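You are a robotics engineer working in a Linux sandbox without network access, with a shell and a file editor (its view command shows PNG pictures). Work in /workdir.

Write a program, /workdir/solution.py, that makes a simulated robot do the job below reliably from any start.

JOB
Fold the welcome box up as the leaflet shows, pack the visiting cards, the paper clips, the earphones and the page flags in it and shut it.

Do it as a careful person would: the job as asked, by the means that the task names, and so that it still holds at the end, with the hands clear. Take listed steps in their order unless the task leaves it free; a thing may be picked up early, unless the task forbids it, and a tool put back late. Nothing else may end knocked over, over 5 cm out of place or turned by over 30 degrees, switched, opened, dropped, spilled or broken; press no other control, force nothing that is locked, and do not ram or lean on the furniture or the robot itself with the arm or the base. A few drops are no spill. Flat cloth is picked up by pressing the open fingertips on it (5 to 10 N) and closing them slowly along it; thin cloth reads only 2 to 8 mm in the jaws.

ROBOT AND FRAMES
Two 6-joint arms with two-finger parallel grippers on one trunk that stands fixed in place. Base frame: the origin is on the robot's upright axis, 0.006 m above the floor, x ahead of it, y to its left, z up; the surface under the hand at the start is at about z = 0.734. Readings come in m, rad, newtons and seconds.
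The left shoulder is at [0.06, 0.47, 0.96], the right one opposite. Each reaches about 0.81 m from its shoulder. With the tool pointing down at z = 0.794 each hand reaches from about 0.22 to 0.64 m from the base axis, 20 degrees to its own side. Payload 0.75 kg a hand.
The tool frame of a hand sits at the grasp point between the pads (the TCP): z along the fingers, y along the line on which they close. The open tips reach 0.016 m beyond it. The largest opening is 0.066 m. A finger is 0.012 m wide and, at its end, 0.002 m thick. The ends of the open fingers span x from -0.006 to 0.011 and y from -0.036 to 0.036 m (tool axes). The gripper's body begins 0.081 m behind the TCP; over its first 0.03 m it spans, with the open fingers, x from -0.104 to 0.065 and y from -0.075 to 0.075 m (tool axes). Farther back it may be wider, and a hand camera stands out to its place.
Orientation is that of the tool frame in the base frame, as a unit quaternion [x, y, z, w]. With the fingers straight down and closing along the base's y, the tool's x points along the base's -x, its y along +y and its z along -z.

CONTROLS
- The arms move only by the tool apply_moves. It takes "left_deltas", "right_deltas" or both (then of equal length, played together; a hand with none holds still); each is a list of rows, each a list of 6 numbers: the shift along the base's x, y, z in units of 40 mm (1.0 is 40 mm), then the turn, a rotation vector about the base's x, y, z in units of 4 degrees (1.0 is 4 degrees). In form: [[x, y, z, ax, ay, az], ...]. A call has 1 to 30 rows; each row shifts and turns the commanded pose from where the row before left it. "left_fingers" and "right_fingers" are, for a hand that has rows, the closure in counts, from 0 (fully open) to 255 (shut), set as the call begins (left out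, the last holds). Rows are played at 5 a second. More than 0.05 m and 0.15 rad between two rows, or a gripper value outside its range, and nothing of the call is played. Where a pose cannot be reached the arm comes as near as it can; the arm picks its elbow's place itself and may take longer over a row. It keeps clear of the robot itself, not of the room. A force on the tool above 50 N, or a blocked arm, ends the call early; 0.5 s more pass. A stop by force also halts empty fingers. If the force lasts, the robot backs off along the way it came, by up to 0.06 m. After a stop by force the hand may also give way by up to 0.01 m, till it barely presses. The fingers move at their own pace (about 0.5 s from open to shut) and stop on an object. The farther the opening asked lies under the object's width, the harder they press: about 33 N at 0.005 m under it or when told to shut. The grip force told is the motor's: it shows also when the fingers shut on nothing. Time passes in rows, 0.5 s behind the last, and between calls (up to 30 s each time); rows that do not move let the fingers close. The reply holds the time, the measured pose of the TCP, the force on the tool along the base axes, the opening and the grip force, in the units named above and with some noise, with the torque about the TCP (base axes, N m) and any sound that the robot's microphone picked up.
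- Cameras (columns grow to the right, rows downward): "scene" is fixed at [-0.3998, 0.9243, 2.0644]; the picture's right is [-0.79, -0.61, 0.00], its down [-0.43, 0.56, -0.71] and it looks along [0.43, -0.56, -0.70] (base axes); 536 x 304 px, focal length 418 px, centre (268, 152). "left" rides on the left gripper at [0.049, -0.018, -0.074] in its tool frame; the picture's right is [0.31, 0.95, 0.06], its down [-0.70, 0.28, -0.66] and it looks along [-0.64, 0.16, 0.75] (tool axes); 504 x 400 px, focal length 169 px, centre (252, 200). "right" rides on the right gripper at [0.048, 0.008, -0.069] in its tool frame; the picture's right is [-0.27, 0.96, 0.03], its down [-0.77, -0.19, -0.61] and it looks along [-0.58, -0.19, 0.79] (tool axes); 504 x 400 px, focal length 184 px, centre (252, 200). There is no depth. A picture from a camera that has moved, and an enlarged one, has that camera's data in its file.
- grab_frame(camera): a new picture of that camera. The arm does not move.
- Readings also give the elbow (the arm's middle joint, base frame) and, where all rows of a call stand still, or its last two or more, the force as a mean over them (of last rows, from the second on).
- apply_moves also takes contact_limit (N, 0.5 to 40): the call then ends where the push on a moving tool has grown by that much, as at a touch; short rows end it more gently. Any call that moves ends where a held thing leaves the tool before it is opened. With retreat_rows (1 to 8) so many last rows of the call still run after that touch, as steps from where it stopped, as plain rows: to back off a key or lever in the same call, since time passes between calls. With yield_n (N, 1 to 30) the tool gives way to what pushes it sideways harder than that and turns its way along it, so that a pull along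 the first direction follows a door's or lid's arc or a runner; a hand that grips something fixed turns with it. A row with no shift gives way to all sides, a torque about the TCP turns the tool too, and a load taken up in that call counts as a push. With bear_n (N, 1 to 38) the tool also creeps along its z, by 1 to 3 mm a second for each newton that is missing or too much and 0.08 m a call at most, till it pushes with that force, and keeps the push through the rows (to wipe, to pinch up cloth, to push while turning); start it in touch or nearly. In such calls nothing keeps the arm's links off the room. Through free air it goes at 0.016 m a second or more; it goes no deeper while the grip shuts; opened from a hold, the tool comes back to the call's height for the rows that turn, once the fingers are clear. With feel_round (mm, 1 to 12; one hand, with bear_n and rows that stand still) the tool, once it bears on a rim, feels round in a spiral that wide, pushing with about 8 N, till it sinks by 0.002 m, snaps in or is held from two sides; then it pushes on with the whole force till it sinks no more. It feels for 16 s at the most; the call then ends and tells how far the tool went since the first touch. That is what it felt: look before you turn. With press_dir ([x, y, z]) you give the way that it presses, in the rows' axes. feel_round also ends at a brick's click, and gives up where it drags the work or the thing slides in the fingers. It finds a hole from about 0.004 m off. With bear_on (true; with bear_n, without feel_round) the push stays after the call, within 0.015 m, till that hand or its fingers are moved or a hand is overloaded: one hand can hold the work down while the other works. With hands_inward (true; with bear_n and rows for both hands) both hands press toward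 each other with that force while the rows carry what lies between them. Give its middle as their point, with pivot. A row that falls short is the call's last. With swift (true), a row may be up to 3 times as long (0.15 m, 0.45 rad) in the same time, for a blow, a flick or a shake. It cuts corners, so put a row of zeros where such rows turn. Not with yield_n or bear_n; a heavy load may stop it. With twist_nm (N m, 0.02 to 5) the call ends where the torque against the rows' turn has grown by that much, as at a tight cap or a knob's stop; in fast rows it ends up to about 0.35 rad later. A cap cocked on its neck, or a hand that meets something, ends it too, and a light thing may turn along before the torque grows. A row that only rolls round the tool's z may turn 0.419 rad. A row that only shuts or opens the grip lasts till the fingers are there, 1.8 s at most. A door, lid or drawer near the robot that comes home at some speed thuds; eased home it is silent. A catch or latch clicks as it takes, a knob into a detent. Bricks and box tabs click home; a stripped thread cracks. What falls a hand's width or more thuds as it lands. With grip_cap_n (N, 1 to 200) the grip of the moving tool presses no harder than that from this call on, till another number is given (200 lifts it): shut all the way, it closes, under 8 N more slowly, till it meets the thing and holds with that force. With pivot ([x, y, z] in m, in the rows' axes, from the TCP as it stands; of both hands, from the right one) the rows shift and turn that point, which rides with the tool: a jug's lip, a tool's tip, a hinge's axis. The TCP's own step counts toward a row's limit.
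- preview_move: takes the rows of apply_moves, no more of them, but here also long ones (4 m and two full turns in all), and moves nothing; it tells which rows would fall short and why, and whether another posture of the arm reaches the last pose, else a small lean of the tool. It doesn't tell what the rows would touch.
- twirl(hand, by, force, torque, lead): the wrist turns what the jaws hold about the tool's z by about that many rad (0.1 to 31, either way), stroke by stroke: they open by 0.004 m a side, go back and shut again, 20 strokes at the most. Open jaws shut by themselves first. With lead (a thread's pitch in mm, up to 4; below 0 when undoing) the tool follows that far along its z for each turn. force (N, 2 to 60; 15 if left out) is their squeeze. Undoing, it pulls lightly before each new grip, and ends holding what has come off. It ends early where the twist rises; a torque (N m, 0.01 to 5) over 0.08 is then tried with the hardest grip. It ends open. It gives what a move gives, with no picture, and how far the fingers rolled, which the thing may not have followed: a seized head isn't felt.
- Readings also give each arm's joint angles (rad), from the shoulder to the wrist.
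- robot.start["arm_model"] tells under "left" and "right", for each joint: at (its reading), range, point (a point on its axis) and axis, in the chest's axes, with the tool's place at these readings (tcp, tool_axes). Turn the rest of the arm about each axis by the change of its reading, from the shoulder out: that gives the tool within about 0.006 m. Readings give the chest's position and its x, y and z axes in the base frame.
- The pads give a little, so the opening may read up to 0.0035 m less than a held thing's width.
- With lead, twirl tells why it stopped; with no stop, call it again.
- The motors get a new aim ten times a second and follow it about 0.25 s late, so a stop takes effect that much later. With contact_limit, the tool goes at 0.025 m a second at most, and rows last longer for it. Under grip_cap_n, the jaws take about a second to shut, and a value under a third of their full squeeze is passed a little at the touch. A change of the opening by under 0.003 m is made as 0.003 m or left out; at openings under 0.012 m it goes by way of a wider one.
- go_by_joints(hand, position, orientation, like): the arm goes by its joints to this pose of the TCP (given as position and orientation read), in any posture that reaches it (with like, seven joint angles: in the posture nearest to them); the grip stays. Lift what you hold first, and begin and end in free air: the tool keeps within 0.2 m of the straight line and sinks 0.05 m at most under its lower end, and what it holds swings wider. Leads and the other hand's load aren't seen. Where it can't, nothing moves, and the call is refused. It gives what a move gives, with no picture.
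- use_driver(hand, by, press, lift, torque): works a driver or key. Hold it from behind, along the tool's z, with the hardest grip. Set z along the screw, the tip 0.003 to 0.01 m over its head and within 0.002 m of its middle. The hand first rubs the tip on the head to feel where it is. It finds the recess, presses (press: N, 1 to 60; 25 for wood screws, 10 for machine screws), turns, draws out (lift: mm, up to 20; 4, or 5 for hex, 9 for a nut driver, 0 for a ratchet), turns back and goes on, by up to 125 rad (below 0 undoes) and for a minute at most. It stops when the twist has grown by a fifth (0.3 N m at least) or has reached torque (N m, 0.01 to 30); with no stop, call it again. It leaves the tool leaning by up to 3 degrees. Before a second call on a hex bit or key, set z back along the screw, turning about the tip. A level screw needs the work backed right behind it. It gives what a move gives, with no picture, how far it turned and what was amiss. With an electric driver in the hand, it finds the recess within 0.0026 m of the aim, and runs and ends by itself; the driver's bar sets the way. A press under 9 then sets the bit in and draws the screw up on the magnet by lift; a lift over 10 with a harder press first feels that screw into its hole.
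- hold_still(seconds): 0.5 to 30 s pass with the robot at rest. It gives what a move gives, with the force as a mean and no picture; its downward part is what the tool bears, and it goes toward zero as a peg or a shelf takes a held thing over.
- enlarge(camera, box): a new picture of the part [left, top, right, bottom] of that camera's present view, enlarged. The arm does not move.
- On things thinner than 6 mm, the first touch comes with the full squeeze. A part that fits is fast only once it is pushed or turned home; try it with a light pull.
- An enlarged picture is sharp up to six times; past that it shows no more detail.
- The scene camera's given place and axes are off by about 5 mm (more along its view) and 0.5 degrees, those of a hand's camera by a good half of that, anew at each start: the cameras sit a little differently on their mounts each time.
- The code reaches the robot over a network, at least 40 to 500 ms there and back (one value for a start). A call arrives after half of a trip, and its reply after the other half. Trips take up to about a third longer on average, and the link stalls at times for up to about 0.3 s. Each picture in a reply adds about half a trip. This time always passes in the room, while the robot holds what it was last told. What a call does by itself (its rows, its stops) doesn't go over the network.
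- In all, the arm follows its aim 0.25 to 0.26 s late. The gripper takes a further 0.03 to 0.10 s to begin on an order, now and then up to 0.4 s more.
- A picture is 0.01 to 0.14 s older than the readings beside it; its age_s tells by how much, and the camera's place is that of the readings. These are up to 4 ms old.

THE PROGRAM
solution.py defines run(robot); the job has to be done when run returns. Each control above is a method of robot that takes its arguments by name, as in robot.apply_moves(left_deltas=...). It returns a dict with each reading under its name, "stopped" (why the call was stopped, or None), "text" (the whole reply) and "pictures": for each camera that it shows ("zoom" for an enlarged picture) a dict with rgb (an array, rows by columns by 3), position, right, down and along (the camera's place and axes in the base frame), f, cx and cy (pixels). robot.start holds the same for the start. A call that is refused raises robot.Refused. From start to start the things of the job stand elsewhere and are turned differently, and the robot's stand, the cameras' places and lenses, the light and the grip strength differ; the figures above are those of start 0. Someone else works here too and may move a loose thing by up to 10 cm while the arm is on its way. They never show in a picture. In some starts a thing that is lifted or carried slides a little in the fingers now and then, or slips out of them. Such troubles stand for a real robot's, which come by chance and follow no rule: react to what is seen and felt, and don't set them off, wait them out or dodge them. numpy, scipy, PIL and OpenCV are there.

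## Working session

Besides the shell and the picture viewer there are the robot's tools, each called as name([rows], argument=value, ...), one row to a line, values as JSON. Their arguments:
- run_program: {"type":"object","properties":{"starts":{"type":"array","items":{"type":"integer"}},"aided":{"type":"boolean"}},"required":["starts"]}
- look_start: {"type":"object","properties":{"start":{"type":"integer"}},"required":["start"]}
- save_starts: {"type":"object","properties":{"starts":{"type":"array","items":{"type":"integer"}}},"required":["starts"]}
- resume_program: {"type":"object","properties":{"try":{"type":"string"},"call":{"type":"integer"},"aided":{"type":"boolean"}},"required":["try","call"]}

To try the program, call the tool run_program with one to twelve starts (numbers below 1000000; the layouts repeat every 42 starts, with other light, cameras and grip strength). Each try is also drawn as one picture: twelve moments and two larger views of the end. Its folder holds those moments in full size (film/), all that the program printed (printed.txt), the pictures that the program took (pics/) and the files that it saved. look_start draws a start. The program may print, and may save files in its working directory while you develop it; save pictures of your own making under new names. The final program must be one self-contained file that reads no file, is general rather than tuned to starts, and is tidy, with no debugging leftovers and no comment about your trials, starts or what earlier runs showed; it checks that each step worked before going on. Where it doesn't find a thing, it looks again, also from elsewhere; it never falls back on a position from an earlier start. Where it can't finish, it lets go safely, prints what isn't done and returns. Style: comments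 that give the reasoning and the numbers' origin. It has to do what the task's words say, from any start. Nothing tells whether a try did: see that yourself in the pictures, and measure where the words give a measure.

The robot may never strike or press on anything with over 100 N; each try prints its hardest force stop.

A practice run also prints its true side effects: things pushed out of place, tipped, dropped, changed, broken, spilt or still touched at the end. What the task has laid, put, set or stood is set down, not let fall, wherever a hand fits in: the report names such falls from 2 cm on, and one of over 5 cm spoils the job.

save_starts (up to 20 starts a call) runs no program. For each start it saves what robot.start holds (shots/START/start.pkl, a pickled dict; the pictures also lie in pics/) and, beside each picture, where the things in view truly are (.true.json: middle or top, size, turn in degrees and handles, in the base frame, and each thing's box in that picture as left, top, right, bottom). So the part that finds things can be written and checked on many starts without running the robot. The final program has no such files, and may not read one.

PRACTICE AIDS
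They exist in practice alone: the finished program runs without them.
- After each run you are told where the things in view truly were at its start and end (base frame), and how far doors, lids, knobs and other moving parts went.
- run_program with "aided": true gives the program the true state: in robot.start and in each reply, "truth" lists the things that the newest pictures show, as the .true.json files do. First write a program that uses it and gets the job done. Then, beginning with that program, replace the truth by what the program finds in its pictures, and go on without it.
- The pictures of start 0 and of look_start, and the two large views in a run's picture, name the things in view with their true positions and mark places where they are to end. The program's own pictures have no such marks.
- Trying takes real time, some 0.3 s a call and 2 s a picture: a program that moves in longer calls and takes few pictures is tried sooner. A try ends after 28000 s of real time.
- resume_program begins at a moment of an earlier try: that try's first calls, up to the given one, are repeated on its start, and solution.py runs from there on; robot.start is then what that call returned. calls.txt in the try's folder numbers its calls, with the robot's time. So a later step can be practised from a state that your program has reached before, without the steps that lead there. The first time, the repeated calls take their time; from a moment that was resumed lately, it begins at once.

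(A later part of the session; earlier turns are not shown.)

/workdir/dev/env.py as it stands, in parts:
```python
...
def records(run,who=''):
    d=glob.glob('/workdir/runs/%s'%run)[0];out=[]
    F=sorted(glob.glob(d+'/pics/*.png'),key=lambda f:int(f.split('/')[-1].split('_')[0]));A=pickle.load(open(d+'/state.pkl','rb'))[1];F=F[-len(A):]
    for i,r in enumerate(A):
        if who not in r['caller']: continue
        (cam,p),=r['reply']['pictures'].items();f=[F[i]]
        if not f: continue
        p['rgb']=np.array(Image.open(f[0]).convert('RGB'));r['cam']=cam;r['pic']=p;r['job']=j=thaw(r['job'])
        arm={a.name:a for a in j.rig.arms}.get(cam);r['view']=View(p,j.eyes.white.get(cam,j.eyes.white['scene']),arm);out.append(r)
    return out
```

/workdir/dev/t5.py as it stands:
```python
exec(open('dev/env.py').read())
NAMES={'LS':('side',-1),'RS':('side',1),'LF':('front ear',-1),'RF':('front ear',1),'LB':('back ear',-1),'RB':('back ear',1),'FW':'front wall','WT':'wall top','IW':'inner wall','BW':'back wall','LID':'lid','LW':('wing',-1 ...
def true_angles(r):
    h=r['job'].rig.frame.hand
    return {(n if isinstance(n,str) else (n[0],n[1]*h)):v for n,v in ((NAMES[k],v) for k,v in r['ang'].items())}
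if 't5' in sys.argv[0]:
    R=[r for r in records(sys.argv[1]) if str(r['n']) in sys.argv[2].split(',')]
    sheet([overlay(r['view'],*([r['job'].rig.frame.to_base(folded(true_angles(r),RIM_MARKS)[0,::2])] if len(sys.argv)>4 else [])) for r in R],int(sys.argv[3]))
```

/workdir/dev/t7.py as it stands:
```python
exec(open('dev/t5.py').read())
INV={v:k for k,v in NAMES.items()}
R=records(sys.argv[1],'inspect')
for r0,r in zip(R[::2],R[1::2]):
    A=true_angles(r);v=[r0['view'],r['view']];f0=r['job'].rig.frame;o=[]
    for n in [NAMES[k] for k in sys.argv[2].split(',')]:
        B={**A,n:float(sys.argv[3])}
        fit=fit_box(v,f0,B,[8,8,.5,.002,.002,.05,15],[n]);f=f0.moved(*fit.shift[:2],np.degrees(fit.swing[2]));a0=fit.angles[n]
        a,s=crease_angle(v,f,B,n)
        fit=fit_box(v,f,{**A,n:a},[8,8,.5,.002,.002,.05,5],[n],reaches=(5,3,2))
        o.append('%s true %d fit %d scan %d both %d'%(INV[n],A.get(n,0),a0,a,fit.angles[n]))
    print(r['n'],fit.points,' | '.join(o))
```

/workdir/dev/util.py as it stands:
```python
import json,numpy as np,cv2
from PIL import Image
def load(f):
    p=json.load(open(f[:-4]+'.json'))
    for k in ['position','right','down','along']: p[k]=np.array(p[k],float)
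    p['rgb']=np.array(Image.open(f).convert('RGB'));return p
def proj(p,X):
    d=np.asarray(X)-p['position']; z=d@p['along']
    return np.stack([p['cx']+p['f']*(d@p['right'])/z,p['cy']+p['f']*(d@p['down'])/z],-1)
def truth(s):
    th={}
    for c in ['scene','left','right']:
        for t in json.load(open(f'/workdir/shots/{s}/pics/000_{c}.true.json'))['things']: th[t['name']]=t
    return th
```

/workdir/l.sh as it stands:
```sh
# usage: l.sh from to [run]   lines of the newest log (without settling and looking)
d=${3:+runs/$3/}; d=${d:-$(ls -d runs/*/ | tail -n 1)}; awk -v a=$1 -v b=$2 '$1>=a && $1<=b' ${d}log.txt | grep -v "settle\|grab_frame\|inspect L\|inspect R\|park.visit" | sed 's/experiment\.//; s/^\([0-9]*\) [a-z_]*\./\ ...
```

```bash
cd /workdir && sed -i "s#glob.glob('/workdir/runs/%s'%run)#glob.glob('/workdir/runs/%s*'%run)#" dev/env.py; python3 dev/t7.py 057 LS,RS 20; python3 dev/t7.py 060 LW,RW,FL 20 | tail -n 8
```

```text
401 443 LW true 0 fit 0 scan -2 both 0 | RW true 0 fit 0 scan -1 both 0 | FL true 0 fit 0 scan 0 both 0
453 333 LW true 0 fit -5 scan -4 both -6 | RW true 0 fit -1 scan -1 both -1 | FL true 1 fit 2 scan 0 both 2
479 315 LW true 0 fit -3 scan -4 both -3 | RW true 97 fit -19 scan 100 both 98 | FL true 1 fit 4 scan 0 both 4
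502 374 LW true 5 fit 14 scan -4 both -3 | RW true 97 fit -20 scan 99 both 98 | FL true 1 fit 3 scan -2 both 3
525 368 LW true 39 fit 41 scan 39 both 41 | RW true 97 fit -20 scan 99 both 99 | FL true 1 fit 5 scan -1 both 4
540 373 LW true 39 fit 41 scan 38 both 41 | RW true 97 fit -19 scan 100 both 99 | FL true 1 fit 4 scan -2 both 4
555 373 LW true 39 fit 41 scan 39 both 41 | RW true 97 fit -19 scan 99 both 99 | FL true 1 fit 4 scan -2 both 4
570 371 LW true 39 fit 42 scan 39 both 42 | RW true 97 fit -19 scan 99 both 99 | FL true 1 fit 4 scan -2 both 4
```

```bash
cd /workdir && grep -c inspect runs/05[6-9]*/log.txt; grep "grab_frame" runs/057*/log.txt | head -30; python3 dev/t7.py 056 LS,RS 20 | tail
```

```text
runs/056_start14/log.txt:8
runs/057_start14/log.txt:11
runs/058_start14/log.txt:8
runs/059_start14/log.txt:16
153 track.view grab_frame right
161 track.view grab_frame left
179 track.view grab_frame left
192 track.view grab_frame left
200 track.view grab_frame left
214 track.view grab_frame left
229 track.view grab_frame left
238 track.view grab_frame left
249 track.view grab_frame left
258 track.view grab_frame right
267 track.view grab_frame right
277 track.view grab_frame right
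```

```bash
cd /workdir && sed "s/R=records(sys.argv\[1\],'inspect')/R=records(sys.argv[1],'track');R=[r for r in R for _ in (0,1)]/" dev/t7.py > /tmp/t8.py; python3 /tmp/t8.py 057 LS,RS 20 | tail -n 11
```

```text
161 392 LS true 0 fit 1 scan 90 both 93 | RS true 0 fit 0 scan 1 both 0
179 388 LS true 12 fit 14 scan 91 both 93 | RS true 0 fit 0 scan 2 both 0
192 386 LS true 12 fit 9 scan 91 both 94 | RS true 23 fit 22 scan 26 both 23
200 442 LS true 12 fit 12 scan 16 both 12 | RS true 23 fit 23 scan 26 both 23
214 512 LS true 81 fit 39 scan 81 both 81 | RS true 23 fit 23 scan 26 both 23
229 532 LS true 81 fit 38 scan 81 both 82 | RS true 81 fit -4 scan 81 both 82
238 548 LS true 76 fit 77 scan 77 both 77 | RS true 81 fit -4 scan 81 both 82
249 564 LS true 76 fit 77 scan 77 both 77 | RS true 76 fit 1 scan 77 both 78
258 288 LS true 76 fit 77 scan 77 both 77 | RS true 76 fit -1 scan 74 both 77
267 272 LS true 76 fit 80 scan 77 both 76 | RS true 76 fit -3 scan 75 both 78
277 282 LS true 76 fit 76 scan 77 both 76 | RS true 76 fit -2 scan 75 both 77
```

```bash
cd /workdir && sh l.sh 277 380 059_start14 | cut -c1-130; sh l.sh 277 300 058_start14 | cut -c1-130
```

```text
281 TRACK 290 0.90 err -1,-1,0.2 RS=77 LS=77
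282 pry R 0,-188,80.2 e0,-1,0 F-7,-4,2 w66.0 
283 pry R 0,-188,7.3 e0,-1,1 F-2,-1,-3 
285 touch R 1,-187,0.1 e1,0,3 F2,3,-7 
286 pry R 0,-188,-0.1 e0,0,-0 f0,0,-4 F-5,-3,3 
287 pry R -3,-184,-0.2 e-3,2,-0 f0,7,-4 F8,12,-7 
288 give_way R -3,-184,-0.2 e-3,0,-0 f0,7,-4 F9,13,-9 
289 pry R -3,-183,-0.3 e-3,0,-0 f0,10,-2 F7,14,-8 
290 pry R -12,-145,56.5 e-9,23,2 f0,10,-3 F0,-1,3 WT12 IW-2 
291 press R -12,-146,56.5 e-1,-1,0 F5,7,-2 
292 pry R -12,-156,136.1 e0,-1,-0 F0,0,3 
296 TRACK 272 0.84 err -1,-2,0.4 
297 pry R -1,-189,80.4 e-1,0,0 F-6,-6,3 w66.0 box1,2,0 
298 pry R -2,-190,7.1 e-2,-1,1 F-1,-1,-2 
301 touch R 0,-190,-0.1 e0,-1,3 F5,4,-6 
302 pry R 0,-190,-0.1 e0,-1,0 f0,0,-4 F-2,-3,2 
303 pry R -2,-180,-0.0 e-2,6,0 f0,7,-4 F4,6,-4 IW-1 
304 give_way R -2,-180,-0.1 e-2,1,0 f0,7,-4 F9,13,-8 
305 give_way R -2,-180,-0.1 e-2,0,0 f0,7,-4 F10,14,-10 
306 pry R -2,-179,-0.1 e-2,0,0 f0,10,-2 F10,17,-11 
307 pry R -6,-147,54.6 e-4,17,0 f0,10,-3 F-1,2,6 FW24 WT30 IW9 
308 pry R -1,-173,51.7 e1,2,2 F-6,-5,4 FW7 WT14 IW1 
309 pry R -1,-175,121.0 e1,0,1 F1,0,3 
310 let_go L 3,69,112.8 e2,0,-0 F-6,5,3 
314 TRACK 327 0.91 err -1,-2,0.3 RS=79 LS=77 WT=23
315 pin_ears L 0,85,110.3 e0,1,0 F1,1,-3 w65.5 
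316 pin_ears L 2,85,68.3 e2,1,2 F4,-3,-3 
318 pin_ears L 0,83,48.3 e0,-1,0 f0,-2,-8 F3,-4,-12 LS79 LB87 RB86 
319 raise_front_wall R 40,-206,52.2 e2,-1,2 F-1,-1,-2 w0.0 
320 raise_front_wall R 38,-196,4.5 e0,-1,2 F4,3,-3 
323 raise_front_wall R 42,-108,86.8 e4,-19,-3 f0,2,0 F7,9,-2 RS77 LF78 LB95 RB83 FW50 WT32 IW8 BW4 box2,3,1 tilt4 
324 raise_front_wall R 42,-90,91.6 e4,-1,2 f0,2,0 F6,8,-2 LS81 RS76 LF84 RF82 LB93 RB82 FW65 WT28 IW7 box2,4,1 tilt4 
325 raise_front_wall L 2,81,45.9 e2,-1,0 f0,-2,-15 F3,-5,-20 w58.3 LS82 RS78 LF85 RF84 LB91 FW68 WT26 IW6 BW3 box2,4,1 tilt3 
326 raise_front_wall L 2,79,43.8 e2,-1,-0 f0,-2,-15 F4,-5,-18 w52.5 LS85 RS81 LF87 RF85 FW70 WT25 BW1 box2,4,1 tilt1 
327 raise_front_wall L 1,78,41.2 e1,-2,-1 f0,-2,-15 F3,-4,-20 w45.5 LS88 RS85 LF88 RF87 LB92 FW71 box2,4,1 
328 raise_front_wall L 1,78,38.3 e1,0,-1 f0,-2,-15 F6,-6,-19 w39.0 LS91 RS89 LF89 RF88 RB83 
329 raise_front_wall L 1,75,38.6 e1,-3,2 f0,-2,-15 F5,-5,-22 w39.0 LB96 RB87 
330 roll_inner_wall R 37,-58,85.5 e-1,2,1 f0,2,-2 F6,6,-4 w32.0 LF90 RF90 LB97 RB89 FW90 WT27 IW7 
331 roll_inner_wall R 37,-43,74.3 e-1,4,3 f0,1,-3 F6,4,-6 w45.2 LB98 WT46 IW12 
332 insist R 38,-43,73.0 e0,5,2 f0,-1,-3 F2,1,-5 LS92 WT48 
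333 insist R 40,-47,71.3 e2,1,0 f0,-4,-3 F2,1,-5 IW11 
334 roll_inner_wall R 40,-43,58.7 e2,0,1 f0,0,-3 F5,5,-6 w48.5 RS90 LB99 RB90 WT68 IW12 
335 roll_inner_wall R 40,-43,43.7 e2,0,1 f0,0,-3 F6,6,-5 w48.5 RS89 WT92 
336 roll_inner_wall R 40,-45,36.5 e2,3,5 f0,0,-2 F7,5,-7 w40.5 RS90 WT98 IW21 
337 insist R 40,-46,33.5 e2,2,2 f0,0,-5 F4,4,-6 IW25 
338 insist R 40,-46,32.3 e2,2,1 f0,0,-6 F0,1,-8 WT99 IW28 
339 roll_inner_wall R 39,-49,30.0 e1,6,6 f0,0,-2 F5,6,-6 w34.0 WT98 IW34 
340 insist R 38,-49,28.0 e0,5,4 f0,-1,-5 F-1,-1,-7 IW37 
341 insist R 37,-53,22.3 e-1,1,-2 f0,-2,-6 F3,0,-5 IW50 
342 roll_inner_wall R 36,-54,21.9 e-2,6,2 f0,0,-1 F6,4,-4 w27.5 IW52 
343 insist R 36,-54,21.7 e-2,5,2 f0,-2,-1 F5,2,-4 IW53 
344 insist R 36,-57,20.7 e-2,3,1 f0,-5,-1 F4,-1,-2 IW58 
345 pinch_walls R 35,-68,15.3 e-3,5,-3 f0,0,-10 F5,2,-7 w23.8 WT97 IW60 
346 pinch_walls R 35,-67,12.1 e-3,6,-1 f0,0,-13 F0,-4,-13 w24.8 WT98 
347 tilt R 35,-67,12.0 e-3,7,-0 f0,0,-4 F7,6,-5 WT97 
348 tilt R 35,-68,12.0 e-3,8,0 f0,0,-4 F-8,-12,2 w23.5 FW89 WT94 IW65 
349 tilt R 35,-69,12.7 e-3,9,1 f0,0,-4 F-9,-12,2 WT92 IW70 
350 tilt R 35,-70,13.3 e-3,8,1 f0,0,-4 F-8,-11,1 RB89 WT87 IW77 box2,3,0 
351 tilt R 35,-71,13.4 e-3,7,0 f0,0,-4 F-7,-9,2 WT80 IW87 
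352 tilt R 35,-72,14.0 e-3,6,1 f0,0,-4 F7,5,-4 IW88 
353 pinch_walls R 33,-72,7.0 e-5,1,-5 f0,0,-10 F-6,-7,1 w23.0 LB98 WT79 
354 tilt R 34,-72,4.4 e-4,2,-3 f0,0,-4 F8,7,-3 
355 tilt R 34,-76,4.0 e-4,0,-0 f0,0,-4 F-1,-3,-5 w8.5 FW90 WT69 IW111 
356 tilt R 34,-75,3.9 e-4,3,-0 f0,0,-4 F-6,-9,-1 
357 tilt R 34,-76,3.7 e-4,3,-0 f0,0,-8 F8,7,-12 WT71 IW109 
358 let_go L -2,74,146.9 e-2,-3,1 F0,1,4 LB84 RB83 
359 press_tabs L -65,-78,90.4 e-3,-2,0 F3,-6,-3 w0.0 
360 press_tabs L -65,-77,60.1 e-3,-1,0 F0,0,-3 box2,4,0 
362 touch L -64,-77,52.4 e-2,-1,1 F2,-4,-4 WT72 
363 touch L -63,-78,52.1 e-1,-2,3 F3,-5,-5 
364 press L -68,-79,51.3 e-5,-1,-1 f0,0,-12 F-1,4,-3 
365 press_tabs R 34,-75,3.4 e-4,3,-0 f0,0,-8 F4,1,-10 w9.0 WT74 IW106 
366 press L -69,-79,50.2 e-1,1,-1 f0,0,-24 F-7,13,-9 WT76 IW105 
367 press_tabs R 35,-75,3.1 e-3,3,-1 f0,0,-8 F4,2,-10 w9.0 WT77 IW103 
368 press L -69,-79,50.0 e0,0,-0 f0,0,-32 F-9,15,-15 WT78 
369 press_tabs R 35,-75,2.9 e-3,3,-1 f0,0,-8 F3,3,-10 w9.0 IW102 
370 press_tabs R 37,-78,3.1 e-1,1,-1 F8,7,-2 w30.0 LF91 RF91 FW91 WT80 IW99 click click
371 press_tabs FW90 
372 press_tabs R 38,-76,102.6 e0,2,-1 F0,1,4 
373 let_go L -68,71,159.5 e1,0,-1 F-4,5,2 LF90 RF90 box1,7,0 
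378 TRACK 371 0.90 err -1,-2,0.1 
281 TRACK 288 0.88 err -1,-1,0.2 RS=77 LS=77
282 pry R 0,-188,80.6 e0,-1,1 F-7,-4,2 w66.0 
283 pry R 0,-189,7.7 e0,-1,2 F-2,0,-2 
285 touch R -2,-190,-0.3 e-2,-2,3 F8,7,-10 
286 pry R -2,-190,-0.3 e-2,-2,-0 f0,0,-4 F-4,-2,1 
287 pry R -3,-184,0.0 e-3,2,0 f0,7,-4 F6,12,-8 
288 give_way R -3,-184,-0.0 e-3,0,0 f0,7,-4 F8,12,-8 
289 pry R -3,-184,-0.0 e-3,0,0 f0,8,-2 F7,12,-7 
290 pry R -9,-149,58.7 e-6,19,4 f0,8,-2 F0,1,4 WT4 IW-2 
291 press R -9,-149,59.4 e0,0,1 F5,5,-0 
292 pry R -9,-158,139.3 e1,0,1 F0,1,4 
296 TRACK 294 0.91 err -1,-1,0.3 
297 pry R 1,-189,80.5 e1,0,0 F-6,-6,1 w66.0 
298 pry R 0,-189,7.7 e0,-1,2 F-1,-2,-2 
300 touch R -1,-190,-0.1 e-1,-2,3 F5,4,-9 
```

```bash
cd /workdir && for r in 044 045 046 047; do echo $r; sh l.sh 320 420 ${r}_start16 | cut -c1-150 | grep -v shot | head -34; done; tail -n 22 runs/044*/solution.py
```

```text
044
327 experiment R 1,-149,131.3 e1,1,1 F-6,-4,2 LS89 RS89 LB87 RB89 FW89 WT84 LID31 LW97 RW96 FL81 box0,0,0 
328 experiment R 0,-96,32.1 e0,-1,2 F5,3,-4 w65.6 BW48 
330 experiment R 1,-84,30.4 e1,0,0 F5,4,-1 
331 experiment L -2,124,39.1 e-2,-1,1 F4,-4,-3 w59.6 BW62 LID40 box1,-1,0 
333 shut L -2,84,36.1 e-2,1,-2 f0,-7,-3 F5,-12,-6 w59.6 LB90 RB90 FW90 BW90 box0,1,0 
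334 shut L -3,83,34.2 e-3,0,-4 f0,-7,-3 F1,-8,4 w60.0 LID45 box0,1,0 tilt1 
335 shut L -3,84,35.2 e-3,1,-3 f0,-7,-3 F1,-8,4 w57.6 LID57 
336 shut L -2,83,34.5 e-2,0,-3 f0,-7,-3 F3,-11,-2 w56.0 LID70 
337 shut L -1,83,35.4 e-1,0,-3 f0,-7,-3 F6,-13,-2 w55.6 LID75 box1,1,0 tilt1 
338 press L -2,84,33.6 e-1,2,-2 f0,-1,-3 F-2,-1,-2 box0,1,0 
339 experiment R -1,-100,29.7 e0,0,-0 F-6,-3,4 FW89 FL80 box-1,0,0 
342 experiment R -1,-94,86.7 e-1,1,-0 F0,2,4 box0,0,0 
343 experiment R 2,-66,86.4 e2,-3,-1 F6,7,-3 BW88 LID78 FL77 box1,-1,1 
345 experiment R 4,-65,85.8 e4,3,23 f0,2,-2 F8,12,-26 LB89 RB89 BW86 LID80 LW96 FL74 box3,-1,1 
346 experiment L 0,87,39.8 e0,5,4 f0,-1,-3 F11,-20,-15 w53.6 RW95 FL73 box3,0,1 
348 experiment R 0,-49,109.1 e0,1,-1 F6,5,-1 LB90 RB90 BW90 FL68 box4,-2,0 
350 experiment R 0,-53,72.7 e0,0,-2 f0,0,-3 F2,0,-4 LID84 FL52 box3,-2,0 
351 experiment R -1,-52,66.6 e-1,1,2 f0,0,-3 F3,1,-8 LID86 FL32 
352 experiment R -1,-52,64.0 e-1,1,3 f0,0,-3 F2,1,-9 LID87 FL19 
353 experiment R 0,-52,62.7 e0,1,5 f0,0,-3 F4,1,-11 LID88 FL8 
354 experiment R 0,-51,62.4 e0,2,7 f0,0,-3 F3,1,-14 FW90 
356 experiment L 1,232,136.1 e2,0,1 F-5,4,1 FL7 
357 let_go R 2,-153,164.7 e2,0,-0 F-6,-4,2 LB87 RB89 FW89 BW46 LID35 FL32 box4,-3,0 
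045
336 shut L -3,82,34.4 e-3,-1,-4 f0,-7,-3 F0,-6,5 w57.6 LB90 RB90 FW90 WT84 IW95 BW90 LID65 LW97 RW96 FL81 box0,0,0 tilt1 
337 press L -2,83,32.3 e1,1,-2 f0,-1,-3 F0,-3,-5 LID66 box0,1,0 
338 experiment R -1,-99,30.3 e-1,0,0 F-7,-4,5 FW89 LID67 box0,-1,0 
341 experiment R 0,-94,89.9 e0,1,-0 F0,1,4 LS89 RS89 box0,0,0 
342 experiment R 3,-65,90.0 e3,-4,-0 F6,6,-2 BW89 LID68 FL98 
344 experiment L -3,84,32.6 e0,1,-2 f0,-1,-3 F5,-7,-3 w54.0 R -1,-68,61.4 e-1,0,-3 f0,2,-2 F-2,2,-3 LB89 BW86 LID82 LW96 FL103 box-1,-3,0 
346 experiment R -1,-49,110.3 e-1,1,0 F5,4,-2 FL92 box-1,-4,0 
348 experiment R -2,-54,71.2 e-2,-1,-4 f0,0,-3 F-1,-1,-4 BW87 LID88 FL90 
349 experiment R -1,-54,60.5 e-1,-1,-5 f0,0,-3 F0,-1,-3 LB90 BW88 LID92 FL88 
350 experiment R -1,-54,57.0 e-1,-1,-4 f0,0,-3 F-1,-1,-4 LID93 FL87 
351 experiment R -1,-54,54.5 e-1,-1,-4 f0,0,-3 F0,0,-4 LS90 RS90 LID94 FL86 
352 experiment R -1,-54,52.8 e-1,-1,-2 f0,0,-3 F0,-1,-5 LID95 FL85 
354 experiment L -1,231,135.6 e2,-2,1 F-5,5,1 
355 let_go R 1,-154,164.8 e1,-1,-0 F-7,-2,2 box-2,-5,0 
046
349 experiment L 0,235,135.7 e1,-2,1 F-6,4,2 LS89 RS89 LB89 RB89 FW89 WT84 BW87 LID88 LW96 RW96 FL90 box0,-1,0 
350 experiment R 0,-52,80.2 e0,1,0 F-6,-4,4 
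351 experiment 
352 experiment R -1,-54,65.1 e-1,-1,-1 F2,1,-3 LID90 FL89 
353 experiment R 0,-54,73.2 e0,-1,-2 F1,0,5 
354 experiment 
355 experiment R 1,-53,60.7 e1,0,1 F-1,-1,-4 RB90 LID92 FL88 
356 let_go R 1,-155,169.2 e1,-2,-1 F-6,-3,2 RB89 LID89 FL90 box-1,-2,0 
357 experiment 
358 experiment 
359 experiment 
047
406 press L -7,83,38.7 e0,0,-0 f0,-1,-3 F6,-8,-4 LS89 RS89 LB90 FW90 WT84 IW96 BW90 LID90 LW97 FL99 box0,1,0 
407 experiment R -12,-96,29.8 e-1,1,2 F-5,-4,4 LID91 
408 experiment R -1,-50,111.0 e-1,0,1 F6,5,-0 FW89 box0,-1,0 
409 experiment R 0,-55,57.4 e0,-2,0 F0,0,-1 
410 experiment L -6,87,43.7 e1,0,-0 F-5,7,2 box1,-1,0 
411 experiment L -6,237,143.6 e1,0,-0 F-6,5,2 
412 experiment R 0,-51,58.2 e0,-1,1 F6,4,-2 LB89 BW88 LID93 box1,1,0 
413 experiment R 0,-49,77.1 e0,1,2 F0,1,5 BW87 LID86 box0,1,0 
414 let_go R 0,-151,185.4 e0,-1,0 F-6,-3,1 LB86 BW48 LID41 
415 experiment 
            for a in job.rig.arms: a.read(robot.start)
    else: job = Job(Rig(s))
    s.job = job; s.n = CALL
    try: experiment(job)
    finally: s.close()
def _track(job): job.rig.frame = job.rig.robot.frame()
Job.track = _track
def experiment(job):
    L, R = job.back, job.front; job.track()
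    R.go(tool(180, 0, -30), (0, -150, 130))
    ax = tool(270, 0, -45); tip = (-4, 0, 16)
    R.go(ax, (0, -130, 100), (0, -95, 30), tip=tip, opening=66); R.settle(); R.go(ax, (0, -83.5, 30), tip=tip, step=3); job.rig.holder = R
    L.go(tool(180, 0, 60), (0, 320, 120), (0, 200, 42), (0, 125, 38), tip=(2, 30, 16), opening=60); L.settle()
    job.shut(30, 42, 54, 66, 72); say(job, 'half'); job.track()
    job.rig.holder = None; L.press((0, -1, -3)); R.nudge(-15 * EY, force=ZERO, step=2); job.track(); say(job, 'R off'); shot(job, 250, (0, 0, 50))
    R.go(ax, (0, -105, 60), (0, -95, 87), tip=tip); R.go(ax, (0, -63, 87), tip=tip, step=4); say(job, 'pushed'); shot(job, 250, (0, 0, 50))
    R.go(ax, (0, -65.5, 75), (0, -68, 63), tip=tip, step=3, force=(0, 2, -2)); say(job, 'down')
    a = L.aim(); L.follow([a._replace(axes=turn(EX, 8) @ a.axes)], opening=54); say(job, 'L'); shot(job, 250, (0, 0, 50))
    R.go(ax, (0, -95, 64), (0, -85, 110), (0, -50, 110), tip=tip, step=8); say(job, 'R off'); shot(job, 250, (0, 0, 50))
    for z in (75, 65, 61, 58, 55): R.go(ax, (0, -53, z), tip=tip, step=3, force=(0, 0, -3))
    say(job, 'shut'); shot(job, 250, (0, 0, 50))
    L.nudge(ZERO, 20 * EY + 20 * EZ, 150 * EY + 100 * EZ, force=ZERO, step=8); job.let_go(R); say(job, 'free'); shot(job, 250, (0, 0, 50))
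```

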